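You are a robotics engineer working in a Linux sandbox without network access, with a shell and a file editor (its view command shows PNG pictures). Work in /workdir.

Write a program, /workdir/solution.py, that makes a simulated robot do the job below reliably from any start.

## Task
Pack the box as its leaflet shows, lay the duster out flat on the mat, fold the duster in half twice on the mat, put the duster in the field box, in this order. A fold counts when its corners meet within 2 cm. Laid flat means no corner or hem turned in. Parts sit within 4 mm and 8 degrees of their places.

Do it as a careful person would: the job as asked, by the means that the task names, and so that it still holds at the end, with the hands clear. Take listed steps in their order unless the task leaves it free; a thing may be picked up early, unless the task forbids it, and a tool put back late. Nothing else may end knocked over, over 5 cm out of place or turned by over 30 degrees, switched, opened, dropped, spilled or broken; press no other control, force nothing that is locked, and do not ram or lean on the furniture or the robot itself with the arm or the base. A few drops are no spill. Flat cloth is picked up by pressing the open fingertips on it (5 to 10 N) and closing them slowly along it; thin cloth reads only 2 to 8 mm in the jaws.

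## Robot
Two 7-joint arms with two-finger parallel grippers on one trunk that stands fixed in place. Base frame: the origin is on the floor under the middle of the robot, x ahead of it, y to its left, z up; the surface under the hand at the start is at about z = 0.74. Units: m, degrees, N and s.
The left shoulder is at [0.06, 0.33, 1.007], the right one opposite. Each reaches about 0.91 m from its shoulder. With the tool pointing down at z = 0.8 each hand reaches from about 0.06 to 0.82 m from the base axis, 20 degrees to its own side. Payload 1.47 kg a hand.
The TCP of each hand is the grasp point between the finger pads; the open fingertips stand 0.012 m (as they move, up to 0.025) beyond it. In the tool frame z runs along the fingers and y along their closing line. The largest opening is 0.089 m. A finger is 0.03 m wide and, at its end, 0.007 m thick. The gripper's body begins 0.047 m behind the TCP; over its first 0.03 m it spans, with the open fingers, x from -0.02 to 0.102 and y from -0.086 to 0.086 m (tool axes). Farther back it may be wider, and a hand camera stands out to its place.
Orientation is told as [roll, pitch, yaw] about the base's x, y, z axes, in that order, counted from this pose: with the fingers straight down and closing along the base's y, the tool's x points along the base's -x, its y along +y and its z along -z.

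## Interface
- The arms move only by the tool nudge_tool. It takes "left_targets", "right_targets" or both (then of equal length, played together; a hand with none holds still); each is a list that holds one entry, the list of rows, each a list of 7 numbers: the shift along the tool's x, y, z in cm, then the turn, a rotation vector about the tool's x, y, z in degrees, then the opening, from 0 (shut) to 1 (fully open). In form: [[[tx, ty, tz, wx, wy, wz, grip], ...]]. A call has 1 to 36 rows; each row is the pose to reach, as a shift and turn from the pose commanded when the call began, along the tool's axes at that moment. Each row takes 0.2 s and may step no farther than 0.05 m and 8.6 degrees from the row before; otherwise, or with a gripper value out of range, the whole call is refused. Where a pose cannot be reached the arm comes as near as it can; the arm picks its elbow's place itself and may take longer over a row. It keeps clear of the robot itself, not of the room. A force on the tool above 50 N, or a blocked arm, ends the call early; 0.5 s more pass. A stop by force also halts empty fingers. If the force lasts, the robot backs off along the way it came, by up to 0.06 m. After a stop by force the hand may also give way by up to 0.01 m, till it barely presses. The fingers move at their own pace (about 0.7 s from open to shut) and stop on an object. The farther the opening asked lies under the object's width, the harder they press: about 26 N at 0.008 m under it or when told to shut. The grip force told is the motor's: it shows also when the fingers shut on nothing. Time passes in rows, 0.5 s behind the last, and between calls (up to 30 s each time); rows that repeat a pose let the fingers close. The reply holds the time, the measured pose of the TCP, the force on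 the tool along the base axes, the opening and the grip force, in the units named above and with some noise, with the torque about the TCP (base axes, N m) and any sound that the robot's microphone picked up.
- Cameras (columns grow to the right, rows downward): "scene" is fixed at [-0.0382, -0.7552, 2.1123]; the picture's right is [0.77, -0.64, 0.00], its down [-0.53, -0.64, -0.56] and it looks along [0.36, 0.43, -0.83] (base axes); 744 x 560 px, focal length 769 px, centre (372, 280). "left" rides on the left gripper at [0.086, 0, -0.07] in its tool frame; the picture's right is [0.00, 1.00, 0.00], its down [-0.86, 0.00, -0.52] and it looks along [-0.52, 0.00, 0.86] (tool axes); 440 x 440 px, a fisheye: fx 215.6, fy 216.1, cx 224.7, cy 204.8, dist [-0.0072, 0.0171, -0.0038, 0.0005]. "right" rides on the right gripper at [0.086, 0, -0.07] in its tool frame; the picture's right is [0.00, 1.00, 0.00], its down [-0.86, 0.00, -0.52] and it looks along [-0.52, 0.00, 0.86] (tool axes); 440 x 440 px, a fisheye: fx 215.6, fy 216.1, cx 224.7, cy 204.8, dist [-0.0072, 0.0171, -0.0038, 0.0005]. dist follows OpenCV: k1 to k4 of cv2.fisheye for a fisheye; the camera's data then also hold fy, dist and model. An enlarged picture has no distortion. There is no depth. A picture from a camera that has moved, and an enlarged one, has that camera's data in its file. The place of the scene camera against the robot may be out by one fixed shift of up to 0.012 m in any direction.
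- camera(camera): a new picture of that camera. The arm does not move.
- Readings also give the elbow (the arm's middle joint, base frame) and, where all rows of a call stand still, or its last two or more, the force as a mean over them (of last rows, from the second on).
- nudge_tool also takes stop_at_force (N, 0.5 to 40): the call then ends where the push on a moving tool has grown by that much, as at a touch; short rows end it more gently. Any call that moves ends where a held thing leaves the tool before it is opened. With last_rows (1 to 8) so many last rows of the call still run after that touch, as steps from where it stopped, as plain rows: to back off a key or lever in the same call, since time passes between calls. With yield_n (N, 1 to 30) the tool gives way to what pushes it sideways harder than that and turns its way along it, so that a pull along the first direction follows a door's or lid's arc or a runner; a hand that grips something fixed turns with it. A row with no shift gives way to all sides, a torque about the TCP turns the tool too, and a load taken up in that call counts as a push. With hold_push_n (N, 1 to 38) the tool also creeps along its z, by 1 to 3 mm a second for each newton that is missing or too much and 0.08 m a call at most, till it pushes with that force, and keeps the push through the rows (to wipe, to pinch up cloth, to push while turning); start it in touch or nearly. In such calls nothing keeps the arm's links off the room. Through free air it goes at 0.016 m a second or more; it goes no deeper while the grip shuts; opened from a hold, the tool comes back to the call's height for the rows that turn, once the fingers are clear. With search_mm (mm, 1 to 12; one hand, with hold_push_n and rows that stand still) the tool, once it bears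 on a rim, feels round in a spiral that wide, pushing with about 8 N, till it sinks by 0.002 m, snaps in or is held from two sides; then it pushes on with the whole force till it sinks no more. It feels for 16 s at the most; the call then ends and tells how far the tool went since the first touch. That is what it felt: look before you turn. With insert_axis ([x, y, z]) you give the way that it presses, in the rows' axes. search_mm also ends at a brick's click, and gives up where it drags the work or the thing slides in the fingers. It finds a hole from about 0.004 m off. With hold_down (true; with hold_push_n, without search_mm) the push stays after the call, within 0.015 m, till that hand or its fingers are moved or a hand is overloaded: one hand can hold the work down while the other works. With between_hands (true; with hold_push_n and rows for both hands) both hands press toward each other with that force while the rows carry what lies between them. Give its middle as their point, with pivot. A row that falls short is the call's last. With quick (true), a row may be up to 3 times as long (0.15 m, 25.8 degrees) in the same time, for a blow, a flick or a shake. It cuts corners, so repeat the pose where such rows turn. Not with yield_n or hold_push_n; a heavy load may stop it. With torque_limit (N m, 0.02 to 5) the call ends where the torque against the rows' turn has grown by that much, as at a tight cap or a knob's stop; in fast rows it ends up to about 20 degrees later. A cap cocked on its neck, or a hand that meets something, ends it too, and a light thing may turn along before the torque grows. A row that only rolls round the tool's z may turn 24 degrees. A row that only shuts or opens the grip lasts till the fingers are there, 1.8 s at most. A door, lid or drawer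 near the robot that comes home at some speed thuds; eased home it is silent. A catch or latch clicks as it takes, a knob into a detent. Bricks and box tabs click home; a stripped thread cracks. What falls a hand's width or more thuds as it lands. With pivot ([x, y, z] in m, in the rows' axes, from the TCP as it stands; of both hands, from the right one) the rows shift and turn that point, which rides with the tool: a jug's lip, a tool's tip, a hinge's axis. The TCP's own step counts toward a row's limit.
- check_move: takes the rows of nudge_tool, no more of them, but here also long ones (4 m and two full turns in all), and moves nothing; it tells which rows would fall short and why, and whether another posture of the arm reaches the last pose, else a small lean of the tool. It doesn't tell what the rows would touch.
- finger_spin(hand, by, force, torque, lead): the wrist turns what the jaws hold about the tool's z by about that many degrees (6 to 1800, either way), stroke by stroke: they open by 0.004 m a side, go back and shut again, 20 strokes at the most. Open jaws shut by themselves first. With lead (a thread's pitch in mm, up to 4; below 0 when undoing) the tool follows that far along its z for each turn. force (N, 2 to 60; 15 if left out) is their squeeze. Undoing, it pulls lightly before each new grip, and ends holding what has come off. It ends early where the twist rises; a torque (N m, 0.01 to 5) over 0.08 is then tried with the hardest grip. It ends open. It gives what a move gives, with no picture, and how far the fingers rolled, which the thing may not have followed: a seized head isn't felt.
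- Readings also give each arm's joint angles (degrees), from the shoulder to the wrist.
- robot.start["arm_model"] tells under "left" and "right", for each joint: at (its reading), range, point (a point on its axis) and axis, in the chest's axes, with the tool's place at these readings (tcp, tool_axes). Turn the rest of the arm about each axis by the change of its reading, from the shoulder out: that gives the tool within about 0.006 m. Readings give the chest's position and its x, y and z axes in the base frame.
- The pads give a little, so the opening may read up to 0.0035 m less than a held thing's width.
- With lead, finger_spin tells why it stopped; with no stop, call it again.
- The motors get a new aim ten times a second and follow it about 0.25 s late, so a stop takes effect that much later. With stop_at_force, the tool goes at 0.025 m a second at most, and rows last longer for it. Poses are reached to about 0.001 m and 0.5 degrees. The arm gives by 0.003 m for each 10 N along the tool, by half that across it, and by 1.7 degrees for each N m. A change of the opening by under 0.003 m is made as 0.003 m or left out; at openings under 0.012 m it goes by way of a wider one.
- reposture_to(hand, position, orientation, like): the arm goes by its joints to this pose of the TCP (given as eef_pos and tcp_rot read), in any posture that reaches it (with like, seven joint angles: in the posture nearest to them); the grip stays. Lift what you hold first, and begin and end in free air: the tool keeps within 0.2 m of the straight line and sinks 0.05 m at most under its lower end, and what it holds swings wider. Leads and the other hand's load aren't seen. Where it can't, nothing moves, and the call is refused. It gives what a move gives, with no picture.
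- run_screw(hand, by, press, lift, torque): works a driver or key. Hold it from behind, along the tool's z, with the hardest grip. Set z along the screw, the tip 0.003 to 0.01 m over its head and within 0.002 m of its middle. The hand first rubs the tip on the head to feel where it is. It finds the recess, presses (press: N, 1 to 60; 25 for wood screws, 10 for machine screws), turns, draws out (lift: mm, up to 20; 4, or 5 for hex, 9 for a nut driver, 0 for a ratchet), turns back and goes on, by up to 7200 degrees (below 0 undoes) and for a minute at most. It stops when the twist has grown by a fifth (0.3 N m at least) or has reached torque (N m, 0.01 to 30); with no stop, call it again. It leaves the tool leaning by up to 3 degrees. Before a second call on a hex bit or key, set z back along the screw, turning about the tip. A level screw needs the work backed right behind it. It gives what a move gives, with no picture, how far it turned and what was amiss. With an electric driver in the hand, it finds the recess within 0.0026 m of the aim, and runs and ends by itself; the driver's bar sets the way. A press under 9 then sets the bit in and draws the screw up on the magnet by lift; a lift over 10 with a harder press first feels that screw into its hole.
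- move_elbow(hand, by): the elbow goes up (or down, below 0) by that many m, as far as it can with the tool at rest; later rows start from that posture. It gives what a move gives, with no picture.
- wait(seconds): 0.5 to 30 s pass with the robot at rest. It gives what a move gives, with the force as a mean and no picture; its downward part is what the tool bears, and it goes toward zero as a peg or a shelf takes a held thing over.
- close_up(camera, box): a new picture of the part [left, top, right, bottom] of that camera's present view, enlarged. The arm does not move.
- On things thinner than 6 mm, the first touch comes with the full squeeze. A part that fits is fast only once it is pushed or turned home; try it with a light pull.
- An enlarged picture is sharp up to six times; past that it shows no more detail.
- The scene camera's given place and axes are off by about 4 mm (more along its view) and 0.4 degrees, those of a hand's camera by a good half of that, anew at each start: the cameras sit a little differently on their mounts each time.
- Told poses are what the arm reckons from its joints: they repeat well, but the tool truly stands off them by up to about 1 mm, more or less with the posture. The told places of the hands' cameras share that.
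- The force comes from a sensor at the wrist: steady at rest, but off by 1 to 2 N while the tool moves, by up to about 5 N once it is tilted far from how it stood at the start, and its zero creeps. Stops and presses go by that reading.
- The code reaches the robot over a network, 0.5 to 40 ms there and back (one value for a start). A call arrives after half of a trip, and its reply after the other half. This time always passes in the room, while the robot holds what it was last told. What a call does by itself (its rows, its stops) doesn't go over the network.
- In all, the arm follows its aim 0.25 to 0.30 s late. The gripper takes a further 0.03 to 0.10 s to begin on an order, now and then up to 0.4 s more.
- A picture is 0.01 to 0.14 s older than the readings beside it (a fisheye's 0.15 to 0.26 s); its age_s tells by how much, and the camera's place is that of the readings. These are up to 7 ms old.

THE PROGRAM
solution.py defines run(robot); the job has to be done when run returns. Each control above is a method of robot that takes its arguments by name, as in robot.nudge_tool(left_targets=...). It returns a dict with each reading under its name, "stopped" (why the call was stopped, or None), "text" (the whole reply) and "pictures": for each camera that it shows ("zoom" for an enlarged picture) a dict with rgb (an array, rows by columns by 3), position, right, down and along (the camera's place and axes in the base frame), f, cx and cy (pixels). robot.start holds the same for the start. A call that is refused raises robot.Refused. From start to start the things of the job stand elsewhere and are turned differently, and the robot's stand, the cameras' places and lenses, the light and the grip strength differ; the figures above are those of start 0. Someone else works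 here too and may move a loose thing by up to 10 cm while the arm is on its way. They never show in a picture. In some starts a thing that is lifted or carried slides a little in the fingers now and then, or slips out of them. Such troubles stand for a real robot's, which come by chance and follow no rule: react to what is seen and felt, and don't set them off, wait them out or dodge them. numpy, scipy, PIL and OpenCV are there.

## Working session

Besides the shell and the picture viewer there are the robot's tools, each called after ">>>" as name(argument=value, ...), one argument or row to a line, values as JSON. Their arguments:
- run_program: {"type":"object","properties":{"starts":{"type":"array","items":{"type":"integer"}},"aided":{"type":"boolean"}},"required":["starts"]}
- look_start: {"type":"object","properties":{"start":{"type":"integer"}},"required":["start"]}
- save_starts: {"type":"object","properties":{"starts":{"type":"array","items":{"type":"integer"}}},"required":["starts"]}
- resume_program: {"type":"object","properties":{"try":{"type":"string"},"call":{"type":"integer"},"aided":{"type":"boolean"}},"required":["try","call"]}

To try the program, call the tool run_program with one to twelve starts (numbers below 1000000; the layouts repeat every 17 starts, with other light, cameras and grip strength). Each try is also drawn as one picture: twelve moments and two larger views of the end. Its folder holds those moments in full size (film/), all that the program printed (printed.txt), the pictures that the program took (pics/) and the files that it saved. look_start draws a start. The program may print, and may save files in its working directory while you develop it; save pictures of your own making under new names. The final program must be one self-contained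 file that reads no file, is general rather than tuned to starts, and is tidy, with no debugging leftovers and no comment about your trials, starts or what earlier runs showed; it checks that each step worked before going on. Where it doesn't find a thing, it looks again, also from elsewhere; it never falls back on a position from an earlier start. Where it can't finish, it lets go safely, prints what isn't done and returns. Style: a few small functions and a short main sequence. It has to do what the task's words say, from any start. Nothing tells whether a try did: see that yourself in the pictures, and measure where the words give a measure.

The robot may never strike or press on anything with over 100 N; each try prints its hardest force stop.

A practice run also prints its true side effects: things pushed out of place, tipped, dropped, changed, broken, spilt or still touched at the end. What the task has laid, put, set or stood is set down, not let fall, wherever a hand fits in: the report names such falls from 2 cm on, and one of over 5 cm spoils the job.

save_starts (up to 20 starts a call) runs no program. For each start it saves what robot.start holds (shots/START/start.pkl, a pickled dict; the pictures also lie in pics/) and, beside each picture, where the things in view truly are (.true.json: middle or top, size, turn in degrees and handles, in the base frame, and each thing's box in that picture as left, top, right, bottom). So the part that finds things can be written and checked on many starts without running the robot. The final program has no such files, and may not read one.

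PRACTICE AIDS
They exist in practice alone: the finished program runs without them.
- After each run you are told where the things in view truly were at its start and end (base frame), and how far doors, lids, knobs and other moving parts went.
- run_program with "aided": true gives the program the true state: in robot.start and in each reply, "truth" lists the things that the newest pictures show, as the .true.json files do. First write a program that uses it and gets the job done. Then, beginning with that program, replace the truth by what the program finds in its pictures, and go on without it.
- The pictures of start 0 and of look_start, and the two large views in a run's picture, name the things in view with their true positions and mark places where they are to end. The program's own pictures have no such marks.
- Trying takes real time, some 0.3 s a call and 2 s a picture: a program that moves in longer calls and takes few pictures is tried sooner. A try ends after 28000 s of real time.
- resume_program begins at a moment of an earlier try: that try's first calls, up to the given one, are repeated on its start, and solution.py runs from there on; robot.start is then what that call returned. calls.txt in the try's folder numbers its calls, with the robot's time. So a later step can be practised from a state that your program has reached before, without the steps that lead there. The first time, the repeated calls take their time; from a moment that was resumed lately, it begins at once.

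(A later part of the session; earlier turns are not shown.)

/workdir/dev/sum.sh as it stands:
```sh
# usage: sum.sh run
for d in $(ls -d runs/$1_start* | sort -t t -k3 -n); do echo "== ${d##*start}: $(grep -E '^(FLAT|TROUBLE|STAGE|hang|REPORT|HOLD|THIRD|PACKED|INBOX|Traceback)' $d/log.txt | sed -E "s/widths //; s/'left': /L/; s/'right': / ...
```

```bash
cd /workdir; for d in runs/092_start*; do echo "== ${d##*/}"; grep -hE "^(REPORT|TROUBLE|SETBACK|MEASURE|INBOX|Trace|widths 0|  NOTE.*(left the|force stop|blocked))" $d/log.txt | sed 's/MEASURE \[[^]]*\]/M/; s/REPORT//' | cut -c1-120; done;  python3 dev/cu.py 092 | cut -c1-330; python3 dev/rel.py 092 | grep -v -E "down|lifted|VARIANT|NUDGE|hang2|TROUBLE|INBOX" | cut -c1-130
```

```text
== 092_start78
 None 8 s share 0.186 off 118 bias -24 gaps [340, 275, 115, 3] true [342, 328, 125, 80] 0.2 0.8
 unfurled 130 s share 0.922 off 36 bias 37 gaps [45, 3, 17, 22] true [37, 0, 5, 41] 0.9 0.762
 redrawn 158 s share 0.979 off 20 bias 41 gaps [29, 23, 1, 23] true [17, 23, 3, 40] 0.95 0.756
 ironed 177 s share 1.01 off 14 bias 31 gaps [20, 4, 2, 15] true [11, 0, -1, 28] 0.98 0.768
 redrawn 205 s share 1.025 off 7 bias 10 gaps [11, 4, 1, 2] true [1, -2, 3, 18] 1.0 0.768
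 ironed 217 s share 1.018 off 4 bias 6 gaps [5, 2, 1, 3] true [-4, 2, 1, 18] 1.0 0.768
M [0.414 0.313] 89.7 stray 0.0038
M [0.42  0.157] 12.3 stray 0.0048
SETBACK [0.004 0.   ] spare [5.9 1.8]
M [0.212 0.165] 12.8 stray 0.0066
SETBACK [0.022 0.004] spare [ 5.8 -1.5]
M [0.209 0.165] 12.3 stray 0.0057
SETBACK [0.018 0.   ] spare [ 8.9 -1.2]
M [0.209 0.165] 6.1 stray 0.005
SETBACK [0.015 0.   ] spare [ 8.5 -1.2]
TROUBLE the corners of the fold do not meet
TROUBLE the corners of the fold do not meet
== 092_start79
 None 8 s share 0.177 off 125 bias -42 gaps [327, 171, 214, 6] true [337, 162, 216, -4] 0.19 0.805
 unfurled 108 s share 0.739 off 106 bias 20 gaps [28, 16, 110, 65] true [28, 13, 117, 74] 0.74 0.769
 redrawn 142 s share 0.958 off 18 bias 22 gaps [8, 26, 20, 12] true [-1, 17, 11, -2] 0.95 0.754
 ironed 165 s share 0.996 off 8 bias 11 gaps [1, 5, 12, 4] true [2, -2, 8, 1] 1.0 0.753
 redrawn 192 s share 0.991 off 16 bias 25 gaps [2, 22, 13, 4] true [-2, 12, 10, -1] 1.0 0.75
 ironed 213 s share 1.003 off 8 bias 12 gaps [1, 6, 12, 3] true [0, 2, 8, 1] 1.0 0.754
 redrawn 244 s share 1.01 off 6 bias -9 gaps [9, 2, 6, 9] true [3, -5, -4, 2] 0.99 0.753
 redrawn 277 s share 1.005 off 19 bias 24 gaps [7, 5, 27, 2] true [-5, 3, 22, 1] 0.99 0.754
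TROUBLE the duster does not lie flat
TROUBLE the duster does not lie flat
== 092_start81
 None 9 s share 0.193 off 155 bias -74 gaps [223, 254, 1, 203] true [229, 248, 23, 251] 0.2 0.8
 unfurled 123 s share 0.903 off 47 bias 16 gaps [49, 9, 27, 5] true [46, 4, 17, 8] 0.89 0.763
 redrawn 152 s share 0.979 off 10 bias 13 gaps [13, 13, 2, 7] true [2, 20, 3, 4] 0.97 0.755
 ironed 172 s share 1.013 off 6 bias 9 gaps [6, 2, 1, 3] true [-4, -4, 5, 2] 1.0 0.75
M [0.412 0.312] -88.4 stray 0.004
M [0.417 0.155] 12.7 stray 0.0046
SETBACK [0. 0.] spare [6.5 3.9]
M [0.383 0.156] 14.5 stray 0.0036
SETBACK [0. 0.] spare [40.9  2.9]
TROUBLE the edges of the fold do not meet
 None 234 s share 0.472 off 155 bias -4 gaps [158, 25, 154, 7] true [300, 16, 295, 3] 0.48 0.762
 unfurled 384 s share 0.824 off 76 bias 17 gaps [86, 11, 42, 3] true [91, 11, 47, 5] 0.82 0.775
TROUBLE the duster does not lie flat
TROUBLE the duster does not lie flat
== 092_start82
 None 13 s share 0.195 off 134 bias 56 gaps [278, 328, 12, 70] true [325, 382, 4, 64] 0.21 0.82
TROUBLE a hand was stopped on its way
 failed 64 s share 0.398 off 155 bias -16 gaps [126, 202, 7, 96] true [118, 197, 8, 101] 0.41 0.796
 unfurled 147 s share 0.762 off 107 bias -20 gaps [77, 6, 54, 2] true [76, 1, 41, -1] 0.76 0.776
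 redrawn 178 s share 0.998 off 14 bias 8 gaps [20, 7, 3, 1] true [12, 8, -2, -3] 0.98 0.756
 ironed 192 s share 1.005 off 6 bias 4 gaps [4, 2, 3, 1] true [-1, -3, -4, -5] 0.98 0.754
M [0.413 0.311] -89.7 stray 0.0046
M [0.417 0.155] 11.9 stray 0.0031
SETBACK [0. 0.] spare [8.2 2.8]
M [0.212 0.158] 9.9 stray 0.0032
SETBACK [0.012 0.004] spare [4.9 3.4]
M [0.21  0.164] 6.1 stray 0.0055
SETBACK [0. 0.] spare [ 5.9 -2.4]
M [0.211 0.164] 6.0 stray 0.0061
SETBACK [0.    0.004] spare [ 5.7 -2.4]
M [0.211 0.163] 6.8 stray 0.0046
SETBACK [0. 0.] spare [ 5.5 -1.5]
M [0.21  0.163] 6.6 stray 0.0046
SETBACK [0. 0.] spare [ 6.3 -1.7]
M [0.21  0.163] 6.2 stray 0.0043
SETBACK [0.    0.009] spare [ 6.5 -1.2]
widths 0.0889
TROUBLE the pinch does not hold all layers
TROUBLE the pinch does not hold all layers
== 092_start83
 None 8 s share 0.169 off 122 bias 9 gaps [180, 298, 7, 204] true [164, 292, 12, 244] 0.18 0.815
 unfurled 152 s share 0.887 off 47 bias 0 gaps [56, 11, 42, 5] true [54, -1, 52, 0] 0.87 0.766
 redrawn 179 s share 1.005 off 8 bias 18 gaps [10, 1, 3, 10] true [9, 6, -2, 6] 0.99 0.758
 ironed 201 s share 1.015 off 5 bias 7 gaps [5, 1, 0, 4] true [1, 4, 0, -3] 1.0 0.758
M [0.413 0.312] 89.8 stray 0.0038
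M [0.419 0.156] 12.1 stray 0.0033
SETBACK [0. 0.] spare [6.7 2.7]
M [0.22  0.164] 13.4 stray 0.015
SETBACK [0.    0.019] spare [-2.2 -1.7]
TROUBLE the edges of the fold do not meet
TROUBLE the edges of the fold do not meet
== 092_start84
 None 8 s share 0.184 off 141 bias -15 gaps [157, 303, 23, 220] true [155, 309, 15, 232] 0.18 0.822
 unfurled 130 s share 0.782 off 105 bias -37 gaps [78, 21, 32, 6] true [82, 30, 32, 3] 0.75 0.779
 redrawn 161 s share 1.033 off 12 bias 18 gaps [18, 2, 3, 6] true [18, 3, -4, 12] 0.99 0.763
 ironed 172 s share 1.036 off 6 bias 9 gaps [3, 1, 2, 6] true [4, -3, -5, 12] 0.99 0.763
M [0.419 0.317] 88.0 stray 0.0062
M [0.422 0.158] 12.9 stray 0.0033
SETBACK [0. 0.] spare [8.8 3.5]
M [0.403 0.158] 13.6 stray 0.0038
SETBACK [0. 0.] spare [27.4  3.4]
TROUBLE the edges of the fold do not meet
 None 242 s share 0.506 off 155 bias 3 gaps [3, 154, 4, 152] true [141, 151, 143, 153] 0.49 0.759
  NOTE ['stopped in row 20 (right hand): the held thing left the tool; the commanded pose is now the measured one']
TROUBLE the duster slipped
 failed 362 s share 0.252 off 155 bias -99 gaps [5, 223, 163, 228] true [3, 222, 235, 221] 0.25 0.796
TROUBLE the duster does not lie flat
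TROUBLE the duster does not lie flat
== 092_start85
 None 8 s share 0.199 off 112 bias -98 gaps [15, 124, 217, 327] true [60, 152, 238, 314] 0.17 0.81
  NOTE ['stopped in row 2 (left hand): the held thing left the tool; the commanded pose is now the measured one']
 unfurled 135 s share 0.811 off 61 bias 6 gaps [64, 4, 49, 2] true [60, 1, 79, 0] 0.8 0.771
 redrawn 176 s share 0.921 off 35 bias 12 gaps [29, 24, 17, 2] true [46, 23, 10, 0] 0.92 0.769
 redrawn 204 s share 0.982 off 11 bias 20 gaps [4, 7, 15, 1] true [-2, 6, 12, 0] 0.98 0.765
 ironed 226 s share 0.995 off 6 bias 9 gaps [2, 0, 7, 4] true [0, 0, -2, 4] 1.0 0.757
M [0.408 0.309] -0.1 stray 0.0059
M [0.413 0.156] 12.3 stray 0.0027
SETBACK [0. 0.] spare [6.3 1.8]
M [0.211 0.157] 11.2 stray 0.0037
SETBACK [0.015 0.   ] spare [3.8 4.3]
M [0.206 0.158] 7.8 stray 0.0051
SETBACK [0. 0.] spare [8.3 3.3]
M [0.207 0.159] 7.6 stray 0.0055
SETBACK [0. 0.] spare [8.  3.1]
M [0.208 0.158] 7.4 stray 0.0038
SETBACK [0.    0.004] spare [6.2 3.7]
M [0.208 0.158] 7.5 stray 0.0042
SETBACK [0.    0.005] spare [6.5 3.5]
widths 0.0068
INBOX 0.244 -0.0069
== 092_start86
 None 8 s share 0.184 off 115 bias 123 gaps [7, 225, 126, 345] true [92, 229, 114, 385] 0.2 0.812
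 unfurled 144 s share 0.999 off 13 bias 11 gaps [5, 4, 10, 19] true [0, 2, 19, 27] 0.96 0.759
 ironed 158 s share 1.035 off 5 bias 1 gaps [5, 5, 3, 3] true [0, -4, -3, 2] 0.99 0.76
M [0.417 0.315] 85.7 stray 0.0041
M [0.422 0.158] 12.3 stray 0.0041
SETBACK [0. 0.] spare [7.  2.7]
M [0.215 0.162] 12.2 stray 0.0043
SETBACK [0.011 0.   ] spare [4.2 1.5]
M [0.214 0.163] 11.5 stray 0.0037
SETBACK [0. 0.] spare [5.5 0.4]
M [0.214 0.163] 11.5 stray 0.0038
SETBACK [0. 0.] spare [5.4 0.3]
widths 0.0051
INBOX 0.246 -0.0109
== 092_start87
 None 9 s share 0.187 off 125 bias 28 gaps [308, 329, 17, 44] true [333, 397, 27, 31] 0.2 0.819
  NOTE ['stopped in row 4 (left hand): the held thing left the tool; the commanded pose is now the measured one']
TROUBLE the duster slipped
 failed 83 s share 0.283 off 121 bias -48 gaps [277, 294, 5, 32] true [393, 326, -3, 36] 0.29 0.794
 unfurled 209 s share 0.944 off 20 bias 10 gaps [10, 11, 3, 19] true [1, 1, -2, 19] 0.94 0.759
 ironed 235 s share 0.994 off 5 bias 5 gaps [3, 1, 2, 1] true [-4, 3, 1, -1] 1.0 0.758
M [0.408 0.309] 87.1 stray 0.0043
M [0.413 0.155] 12.4 stray 0.0038
SETBACK [0. 0.] spare [6.8 2.6]
M [0.209 0.157] 9.8 stray 0.0049
SETBACK [0. 0.] spare [5.5 3.2]
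M [0.209 0.157] 9.7 stray 0.0058
SETBACK [0. 0.] spare [5.7 3.3]
M [0.207 0.157] 9.4 stray 0.0054
SETBACK [0. 0.] spare [7.3 3.5]
M [0.207 0.157] 9.4 stray 0.0057
SETBACK [0. 0.] spare [7.7 3.4]
M [0.205 0.157] 9.5 stray 0.005
SETBACK [0. 0.] spare [9.5 3.4]
widths 0.0888
TROUBLE the pinch does not hold all layers
TROUBLE the pinch does not hold all layers
== 092_start88
 None 8 s share 0.197 off 140 bias 81 gaps [318, 60, 294, 18] true [337, 55, 287, 10] 0.19 0.811
 unfurled 109 s share 0.796 off 69 bias 12 gaps [93, 4, 61, 2] true [107, -2, 131, -2] 0.78 0.768
 redrawn 158 s share 0.991 off 16 bias -10 gaps [23, 10, 9, 8] true [39, 8, 3, -3] 0.97 0.755
 ironed 181 s share 1.006 off 4 bias 7 gaps [1, 3, 5, 1] true [-5, -1, -2, 4] 0.99 0.748
M [0.412 0.311] 0.1 stray 0.0042
M [0.417 0.154] 12.5 stray 0.0061
SETBACK [0. 0.] spare [6.2 3.9]
M [0.212 0.159] 12.6 stray 0.0027
SETBACK [0.012 0.   ] spare [5.  0.9]
M [0.21 0.16] 12.5 stray 0.0036
SETBACK [0. 0.] spare [6.9 0.2]
M [0.21 0.16] 12.4 stray 0.0032
SETBACK [0. 0.] spare [6.9 0.5]
M [0.211 0.159] 12.7 stray 0.0036
SETBACK [0. 0.] spare [5.9 1. ]
M [0.21  0.159] 12.8 stray 0.0034
SETBACK [0. 0.] spare [6.4 1.1]
M [0.21  0.159] 13.1 stray 0.0036
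SETBACK [0.    0.004] spare [6.9 1.3]
widths 0.0884
TROUBLE the pinch does not hold all layers
TROUBLE the pinch does not hold all layers
== 092_start89
 None 9 s share 0.169 off 95 bias -60 gaps [0, 133, 257, 354] true [107, 135, 246, 346] 0.18 0.802
 unfurled 129 s share 0.844 off 60 bias -40 gaps [71, 15, 34, 4] true [75, 2, 33, 3] 0.85 0.768
 redrawn 157 s share 0.977 off 17 bias -24 gaps [23, 5, 3, 8] true [34, 4, -2, 5] 0.97 0.758
 ironed 180 s share 1.006 off 15 bias -26 gaps [22, 3, 0, 1] true [35, 1, -2, -2] 1.0 0.753
 redrawn 209 s share 0.977 off 18 bias 35 gaps [1, 15, 24, 2] true [-1, 7, 31, 1] 0.98 0.758
 ironed 233 s share 1.016 off 4 bias 7 gaps [0, 4, 5, 2] true [-1, -2, 3, 0] 1.0 0.761
M [0.412 0.313] 2.3 stray 0.004
M [0.414 0.157] 12.9 stray 0.0036
SETBACK [0. 0.] spare [9.7 2.2]
M [0.211 0.157] 13.6 stray 0.0025
SETBACK [0.012 0.   ] spare [3.9 5.6]
M [0.21  0.161] 9.1 stray 0.0062
SETBACK [0. 0.] spare [5.6 1.7]
M [0.21  0.161] 9.0 stray 0.0059
SETBACK [0. 0.] spare [5.6 2.1]
widths 0.0047
INBOX 0.24 -0.0049
== 092_start90
 None 9 s share 0.181 off 122 bias 0 gaps [311, 218, 174, 0] true [322, 289, 193, 19] 0.17 0.827
 unfurled 99 s share 0.944 off 36 bias 12 gaps [6, 3, 34, 25] true [-1, -2, 60, 21] 0.93 0.767
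 ironed 124 s share 0.99 off 20 bias 20 gaps [3, 1, 24, 1] true [-3, 1, 53, -2] 0.97 0.772
 redrawn 151 s share 1.008 off 9 bias 16 gaps [3, 14, 9, 1] true [-5, 7, 2, -3] 1.0 0.757
 ironed 173 s share 1.008 off 5 bias -4 gaps [6, 2, 1, 1] true [-2, -1, -3, -5] 1.0 0.751
M [0.409 0.313] -1.4 stray 0.006
TROUBLE the place is out of reach
 misplaced 184 s share 1.011 off 6 bias -4 gaps [6, 2, 1, 1] true [-3, 0, -3, -5] 1.0 0.751
 redrawn 212 s share 1.017 off 6 bias 7 gaps [6, 4, 9, 2] true [-4, 3, 4, -4] 0.99 0.753
 ironed 222 s share 1.015 off 5 bias 3 gaps [7, 4, 4, 1] true [-3, 0, -5, -3] 1.0 0.752
M [0.411 0.313] -1.2 stray 0.0046
M [0.417 0.158] 12.0 stray 0.0048
SETBACK [0. 0.] spare [6.4 1.7]
M [0.211 0.158] 12.0 stray 0.0054
SETBACK [0.01 0.  ] spare [5.8 5.3]
M [0.21 0.16] 10.7 stray 0.0031
SETBACK [0. 0.] spare [6.3 3.8]
M [0.21 0.16] 10.5 stray 0.0031
SETBACK [0. 0.] spare [6.2 3.8]
widths 0.0043
INBOX 0.246 -0.0052
092_start78 c0 c- c0 c2 T3 u-[4,5,1,15] c1c2 r-[1,1,1,16] i-[1,1,1,28] c0c3 r-[11,10,1,28] i-[10,6,1,28] | F1
092_start79 c0 c2 c0 T3 c2c3 r-[1,1,1,12] i-[1,1,1,13] c2c3 r-[1,1,1,7] i-[1,1,1,14] c2c3 r+[7,13,4,5] c1c0 r-[1,14,1,13]
092_start81 c0 c2 c0 c2 T3 u-[1,5,1,11] c1c2 r-[1,1,2,11] i-[1,1,1,10] | F1
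092_start82 c1 c3 T0 u-[11,12,1,9] c3c0 r-[16,11,1,8] i-[10,11,1,12] | F1
092_start83 c0 c- c0 c3 c0 T3 u-[3,5,1,18] c1c2 r-[6,1,4,18] i-[2,1,1,18] | F1
092_start84 c0 c- c1 c3 T0 u-[1,11,3,16] c3c0 r-[7,23,2,13] i-[4,23,5,15] | F1
092_start85 c0 c- c0 c2 T3 u-[1,3,1,17] c3 c2 r-[15,3,2,29] c1c0 r-[12,1,1,25] i-[9,1,1,16] | F1
092_start86 c0 c- c0 c2 T3 u-[1,3,1,19] i-[4,3,1,20] | F1
092_start87 c1 c- c0 c2 T3 u-[1,4,8,18] i-[5,4,3,18] | F1
092_start88 c0 c3 c0 T3 u-[4,1,9,10] c3 c2 r-[1,1,1,11] i-[1,1,1,8] | F1
092_start89 c3 c2 c0 c2 T1 u+[9,15,1,1] c3c2 r+[6,14,17,1] i+[4,13,8,1] c0c1 r-[1,11,1,18] i-[1,2,1,21] | F1
092_start90 c1 c3 T0 u-[6,1,1,4] i-[7,18,1,5] c2c3 r-[7,17,10,10] i-[8,10,1,11] | F1
092_start78
    strip  BO-BI [-4, -3, 0] TO-TI [-6, 0, 9] [2, 3, 0, 1]
    fold         BO [-4, 5, 1]       TI [-3, -11, 1]     TO [3, 17, 13]      BIz  3 xy 29 3d 31
    fold         BO [-4, 5, 1]       TI [-2, -11, 1]     TO [3, 15, 12]      BIz  3 xy 26 3d 29
    fold         BO [-4, 5, 1]       TI [-1, -10, 1]     TO [2, 10, 14]      BIz  3 xy 20 3d 24
092_start79
092_start81
    strip  BO-BI [-5, -2, 0] TO-TI [-8, 1, 3] [2, 3, 0, 1]
092_start82
    strip  BO-BI [-2, -2, 8] TO-TI [-7, 0, 8] [0, 1, 2, 3]
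    fold         BO [-5, 6, 1]       TI [2, -5, 7]       TO [-2, 11, 20]     BIz  3 xy 16 3d 21
    fold         BO [-5, 6, 1]       TI [5, -10, 7]      TO [-3, -11, 17]    BIz  3 xy 19 3d 23
    fold         BO [-5, 7, 1]       TI [4, -9, 7]       TO [-3, -10, 17]    BIz  3 xy 18 3d 23
    fold         BO [-4, 7, 1]       TI [2, -10, 7]      TO [-12, -9, 20]    BIz  2 xy 18 3d 26
    fold         BO [-4, 7, 1]       TI [1, -10, 7]      TO [-12, -8, 20]    BIz  2 xy 18 3d 25
    fold         BO [-5, 5, 1]       TI [-1, -10, 7]     TO [-17, -9, 20]    BIz  2 xy 19 3d 26
    carried      BO [-5, 5, 1]       TI [-1, -10, 7]     TO [-17, -9, 20]    BIz  2 xy 19 3d 26
092_start83
    strip  BO-BI [-6, -3, 2] TO-TI [-5, -1, 0] [2, 3, 0, 1]
    fold         BO [-23, -38, 9]    TI [8, -5, 12]      TO [-21, -42, 9]    BIz  7 xy 47 3d 47
092_start84
    strip  BO-BI [-5, -4, 4] TO-TI [-9, 7, 18] [0, 1, 2, 3]
092_start85
    strip  BO-BI [-4, -1, 4] TO-TI [-10, -2, 14] [0, 1, 2, 3]
    fold         BO [-36, 6, 1]      TI [1, -8, 12]      TO [2, 9, 21]       BIz  1 xy 40 3d 43
    fold         BO [-34, 7, 1]      TI [3, -6, 9]       TO [1, -6, 19]      BIz  1 xy 39 3d 41
    fold         BO [-34, 7, 1]      TI [3, -6, 9]       TO [1, -6, 19]      BIz  1 xy 39 3d 41
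    fold         BO [-34, 7, 1]      TI [2, -6, 11]      TO [-9, -7, 17]     BIz  1 xy 38 3d 40
    fold         BO [-36, 6, 1]      TI [1, -7, 11]      TO [-12, -7, 17]    BIz  1 xy 39 3d 40
    carried      BO [-32, 20, 65]    TI [14, -7, 53]     TO [22, -8, 74]     BIz 50 xy 61 3d 61
    stowed       BO [-7, -3, 7]      TI [-1, -8, 20]     TO [-28, -16, 27]   BIz  7 xy 32 3d 38
092_start86
    strip  BO-BI [-3, -1, 1] TO-TI [-7, -1, 2] [2, 3, 0, 1]
    fold         BO [-9, 2, 1]       TI [2, -6, 10]      TO [-1, 3, 15]      BIz  4 xy 14 3d 16
    fold         BO [-9, 1, 1]       TI [1, -7, 7]       TO [0, -5, 12]      BIz  2 xy 13 3d 15
    fold         BO [-9, 1, 1]       TI [0, -7, 7]       TO [0, -5, 12]      BIz  2 xy 12 3d 15
    carried      BO [-16, -3, 53]    TI [3, -1, 45]      TO [8, -1, 53]      BIz 50 xy 24 3d 24
    stowed       BO [-9, -4, 8]      TI [4, 3, 16]       TO [-2, 4, 20]      BIz 11 xy 15 3d 17
092_start87
    strip  BO-BI [-5, -4, 3] TO-TI [-6, -3, 8] [2, 3, 0, 1]
    fold         BO [-9, -6, 1]      TI [1, -7, 8]       TO [-9, -10, 14]    BIz  5 xy 13 3d 16
    fold         BO [-8, -6, 1]      TI [2, -7, 8]       TO [-9, -10, 14]    BIz  5 xy 13 3d 16
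    fold         BO [-7, -8, 1]      TI [3, -9, 8]       TO [-7, -11, 14]    BIz  5 xy 13 3d 16
    fold         BO [-7, -7, 1]      TI [3, -7, 8]       TO [-9, -9, 14]     BIz  5 xy 13 3d 16
    fold         BO [-8, -7, 1]      TI [2, -7, 8]       TO [-9, -9, 14]     BIz  5 xy 13 3d 16
    carried      BO [-8, -7, 1]      TI [2, -7, 8]       TO [-9, -9, 14]     BIz  5 xy 13 3d 16
092_start88
    strip  BO-BI [-2, -1, 3] TO-TI [-7, -3, 9] [0, 1, 2, 3]
    fold         BO [-8, 4, 1]       TI [3, -7, 5]       TO [3, 8, 14]       BIz  1 xy 16 3d 17
    fold         BO [-7, 4, 1]       TI [4, -6, 2]       TO [3, -3, 14]      BIz  1 xy 15 3d 18
    fold         BO [-8, 4, 1]       TI [4, -6, 2]       TO [2, -2, 14]      BIz  1 xy 16 3d 17
    fold         BO [-7, 2, 1]       TI [2, -6, 4]       TO [-7, -3, 14]     BIz  1 xy 12 3d 15
    fold         BO [-7, 4, 1]       TI [3, -4, 4]       TO [-7, -1, 14]     BIz  1 xy 13 3d 15
    fold         BO [-7, 3, 1]       TI [1, -6, 5]       TO [-11, -3, 14]    BIz  1 xy 12 3d 17
    carried      BO [-7, 3, 1]       TI [1, -6, 5]       TO [-11, -3, 14]    BIz  1 xy 12 3d 17
092_start89
    strip  BO-BI [2, -1, 1] TO-TI [-6, -4, -1] [2, 3, 0, 1]
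    fold         BO [-9, 0, 4]       TI [4, -1, 13]      TO [5, 12, 9]       BIz  9 xy 18 3d 19
    fold         BO [-9, -1, 1]      TI [5, -7, 7]       TO [2, -11, 11]     BIz  4 xy 15 3d 18
    fold         BO [-9, 0, 1]       TI [5, -7, 7]       TO [3, -10, 11]     BIz  4 xy 16 3d 19
    carried      BO [-20, -5, 59]    TI [4, -3, 50]      TO [11, 3, 59]      BIz 57 xy 32 3d 32
    stowed       BO [-6, -2, 11]     TI [2, 2, 18]       TO [-2, 3, 18]      BIz 14 xy 9 3d 11
092_start90
    strip  BO-BI [-2, -2, 7] TO-TI [-4, 5, 12] [0, 1, 2, 3]
    fold         BO [-6, 12, 1]      TI [3, -3, 9]       TO [-2, 15, 16]     BIz  1 xy 19 3d 21
    fold         BO [-8, 11, 1]      TI [1, -3, 8]       TO [-7, 1, 16]      BIz  1 xy 17 3d 18
    fold         BO [-8, 10, 1]      TI [1, -3, 8]       TO [-7, 1, 16]      BIz  1 xy 16 3d 18
    carried      BO [-16, 5, 55]     TI [7, 1, 48]       TO [28, 15, 60]     BIz 51 xy 45 3d 45
    stowed       BO [-7, -1, 7]      TI [4, 3, 15]       TO [-5, 11, 23]     BIz  7 xy 12 3d 20
```

```bash
cd /workdir; for s in 78 81 82 83 84 85 86 87 88 89 90; do echo -n "$s: "; awk '/^TRACE flat/{f=1} f&&/^widths|^TOUCH|^TRACE (strip|fold)/' runs/092_start$s/log.txt | sed -E "s/TRACE (strip|fold).*/\1/; s/widths //; s/'(left|right)': //g; s/TOUCH (0.[0-9]{4})[0-9]* .*/T\1/" | tr '\n' ' '; echo; done; grep -E "^TRACE (strip|pinch2|lifted|hang2|down|fold)" runs/092_start85/log.txt runs/092_start83/log.txt runs/092_start78/log.txt| cut -c1-170 | sed 's/runs.092_start//' | head -24; grep -B3 -A3 "hand was stopped" runs/092_start82/log.txt | cut -c1-420
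```

```text
78: {0.0027, 0.0027} strip T0.7636 {0.0046, 0.0034} {0.0042, 0.0027} fold fold fold 
81: {0.0024, 0.0024} strip T0.7637 {0.0038, 0.001} {0.0073} {0.0056} {0.0077} {0.0024} {0.0028} {0.0021} 
82: {0.0032, 0.0032} strip T0.7637 {0.005, 0.0029} {0.0047, 0.0025} fold fold fold {0.0108} fold {0.0108} fold {0.0112} fold 0.0889 
83: {0.003, 0.0027} strip T0.7632 {0.0072, 0.008} {0.0046, 0.008} fold 
84: {0.0029, 0.0032} strip T0.7638 {0.0043, 0.0016} {0.0059} {0.004} {0.0036} {0.004} {0.002} 
85: {0.0027, 0.003} strip T0.7636 {0.0046, 0.003} {0.0046, 0.0027} fold fold fold {0.0095} fold {0.0103} fold {0.0072} 0.0068 
86: {0.0031, 0.0027} strip T0.7638 {0.0044, 0.0031} {0.0044, 0.0031} fold fold fold {0.0054} 0.0051 
87: {0.0043, 0.0024} strip TOUCH 0.764 [ 0.3 -0.8  3. ] {0.004, 0.0067} {0.004, 0.004} fold fold {0.0096} fold {0.0108} fold {0.0108} fold 0.0888 
88: {0.0032, 0.0028} strip TOUCH 0.763 [-1.  -0.9  4. ] {0.004, 0.0036} {0.0044, 0.002} fold fold fold {0.01} fold {0.0104} fold {0.0104} fold 0.0884 
89: {0.0029, 0.0029} strip T0.7636 {0.0047, 0.0036} {0.0044, 0.0021} fold fold fold {0.0083} 0.0047 
90: {0.0019, 0.0019} {0.0032, 0.0029} strip T0.7636 {0.0032, 0.0043} {0.0024, 0.0029} fold fold fold {0.0067} 0.0043 
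85/log.txt:TRACE strip 12.3 [[-210, -52, 13], [-206, -51, 9], [209, -51, 6], [199, -53, 20]] hands [[1.2, 57.5], [-1.2, -57.5]]
85/log.txt:TRACE pinch2 12.3 [[-190, -53, 12], [-189, -51, 9], [191, -54, 6], [180, -54, 20]] hands [[1.2, 57.5], [-1.2, -57.5]]
85/log.txt:TRACE lifted 12.3 [[-44, -54, 37], [-7, -50, 21], [11, -54, 22], [17, -58, 37]] hands [[1.2, 60.1], [-1.2, -60.1]]
85/log.txt:TRACE hang2 12.3 [[-25, -51, 31], [0, -58, 27], [19, -63, 29], [25, -47, 30]] hands [[1.4, 60.7], [-1.4, -60.7]]
85/log.txt:TRACE down 12.3 [[162, -48, 1], [197, -54, 1], [199, -63, 12], [200, -46, 22]] hands [[1.3, 61.0], [-1.3, -61.0]]
85/log.txt:TRACE fold 11.2 [[121, 124, 1], [157, 118, 1], [158, 110, 12], [159, 127, 21]] hands [[55.1, 159.0], [-55.1, -159.0]]
85/log.txt:TRACE fold 7.8 [[120, 120, 1], [154, 113, 1], [157, 107, 9], [155, 107, 19]] hands [[42.7, 157.0], [-42.7, -157.0]]
85/log.txt:TRACE fold 7.6 [[111, 86, 1], [145, 79, 1], [148, 73, 9], [146, 73, 19]] hands [[50.5, 192.3], [-50.5, -192.3]]
85/log.txt:TRACE fold 7.4 [[117, 87, 1], [151, 80, 1], [153, 74, 11], [142, 73, 17]] hands [[50.0, 192.3], [-50.0, -192.3]]
85/log.txt:TRACE fold 7.5 [[129, 124, 1], [165, 118, 1], [166, 111, 11], [153, 111, 17]] hands [[46.5, 152.4], [-46.5, -152.4]]
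83/log.txt:TRACE strip 12.1 [[205, -51, 6], [200, -52, 6], [-216, -51, 3], [-210, -48, 1]] hands [[1.3, 57.8], [-1.3, -57.8]]
83/log.txt:TRACE pinch2 12.1 [[190, -52, 5], [178, -54, 5], [-195, -53, 2], [-192, -50, 1]] hands [[1.3, 57.8], [-1.3, -57.8]]
83/log.txt:TRACE lifted 12.1 [[6, -26, 6], [4, -56, 35], [-34, -60, 28], [2, -23, 11]] hands [[1.5, 60.5], [-1.5, -60.5]]
83/log.txt:TRACE hang2 12.1 [[19, -27, 9], [14, -64, 44], [-22, -70, 35], [15, -18, 14]] hands [[1.2, 60.0], [-1.2, -60.0]]
83/log.txt:TRACE down 12.1 [[214, -15, 13], [185, -54, 9], [183, -49, 9], [206, -11, 8]] hands [[1.5, 60.6], [-1.5, -60.6]]
83/log.txt:TRACE fold 13.4 [[179, 148, 12], [150, 111, 9], [148, 115, 9], [171, 153, 7]] hands [[61.5, 154.1], [-61.5, -154.1]]
78/log.txt:TRACE strip 12.3 [[206, -48, 1], [200, -48, 10], [-215, -48, 1], [-211, -45, 1]] hands [[0.6, 58.4], [-0.6, -58.4]]
78/log.txt:TRACE pinch2 12.3 [[190, -49, 1], [177, -51, 11], [-194, -52, 1], [-192, -48, 1]] hands [[0.6, 58.4], [-0.6, -58.4]]
78/log.txt:TRACE lifted 12.3 [[-1, -53, 21], [9, -56, 39], [-16, -54, 27], [1, -44, 23]] hands [[1.0, 61.5], [-1.0, -61.5]]
78/log.txt:TRACE hang2 12.3 [[3, -66, 30], [14, -40, 27], [-11, -48, 22], [7, -52, 32]] hands [[1.2, 60.8], [-1.2, -60.8]]
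78/log.txt:TRACE down 12.3 [[199, -59, 1], [204, -32, 13], [197, -44, 1], [201, -49, 4]] hands [[0.4, 60.7], [-0.4, -60.7]]
78/log.txt:TRACE fold 12.8 [[157, 83, 1], [163, 111, 13], [156, 99, 1], [160, 94, 3]] hands [[55.4, 132.9], [-55.4, -132.9]]
78/log.txt:TRACE fold 12.3 [[159, 86, 1], [164, 112, 12], [157, 102, 1], [161, 97, 3]] hands [[52.2, 130.4], [-52.2, -130.4]]
78/log.txt:TRACE fold 6.1 [[150, 67, 1], [153, 87, 14], [147, 82, 1], [151, 77, 3]] hands [[38.9, 135.9], [-38.9, -135.9]]
  [247s sim 50.2] 19 rows l [0.4532, 0.3839, 0.992] [9.4, -17.0, -119.3] F [0.0, -0.5, 0.2] w 0.068 e [0.05, 0.35, 1.3] q7 42 | r [0.4152, 0.1145, 0.9325] [0.2, 0.1, 152.0] F [0.2, 0.1, 0.1] w 0.0032 e [0.31, -0.3, 1.16] q7 113
  NOTE ['right hand out of reach, approached as far as the arm can: row 9 (row 9: joint 1 at its end (1 is at the shoulder); short by 0.013 m and 0.0 degrees)']
short {'right': (array([  0.415,   0.115,   0.932, 152.   ,  -0.006,  -0.224,   0.   ]), array([  0.46 ,   0.117,   1.29 , 180.   ,  18.672,  20.866,   0.   ])), 'left': (array([  0.453,   0.384,   0.992, 242.108,   0.074, -19.358,   1.   ]), array([  0.45 ,   0.417,   1.04 , 270.   ,   0.   , -28.   ,   1.   ]))}
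TROUBLE a hand was stopped on its way
  [268s sim 52.9] 11 rows l [0.5495, 0.3768, 1.0194] [0.2, 0.0, 179.7] F [-0.7, -0.5, 0.2] w 0.0889 e [0.13, 0.33, 1.3] q7 -7 | r [0.4152, 0.1148, 0.9321] [0.3, 0.1, 152.0] F [-0.1, 0.1, 0.0] w 0.0032 e [0.31, -0.3, 1.16] q7 113
ELBOW right [0.314, -0.297, 1.1581] 53.8
ELBOW right [0.314, -0.297, 1.1581] 54.7
```

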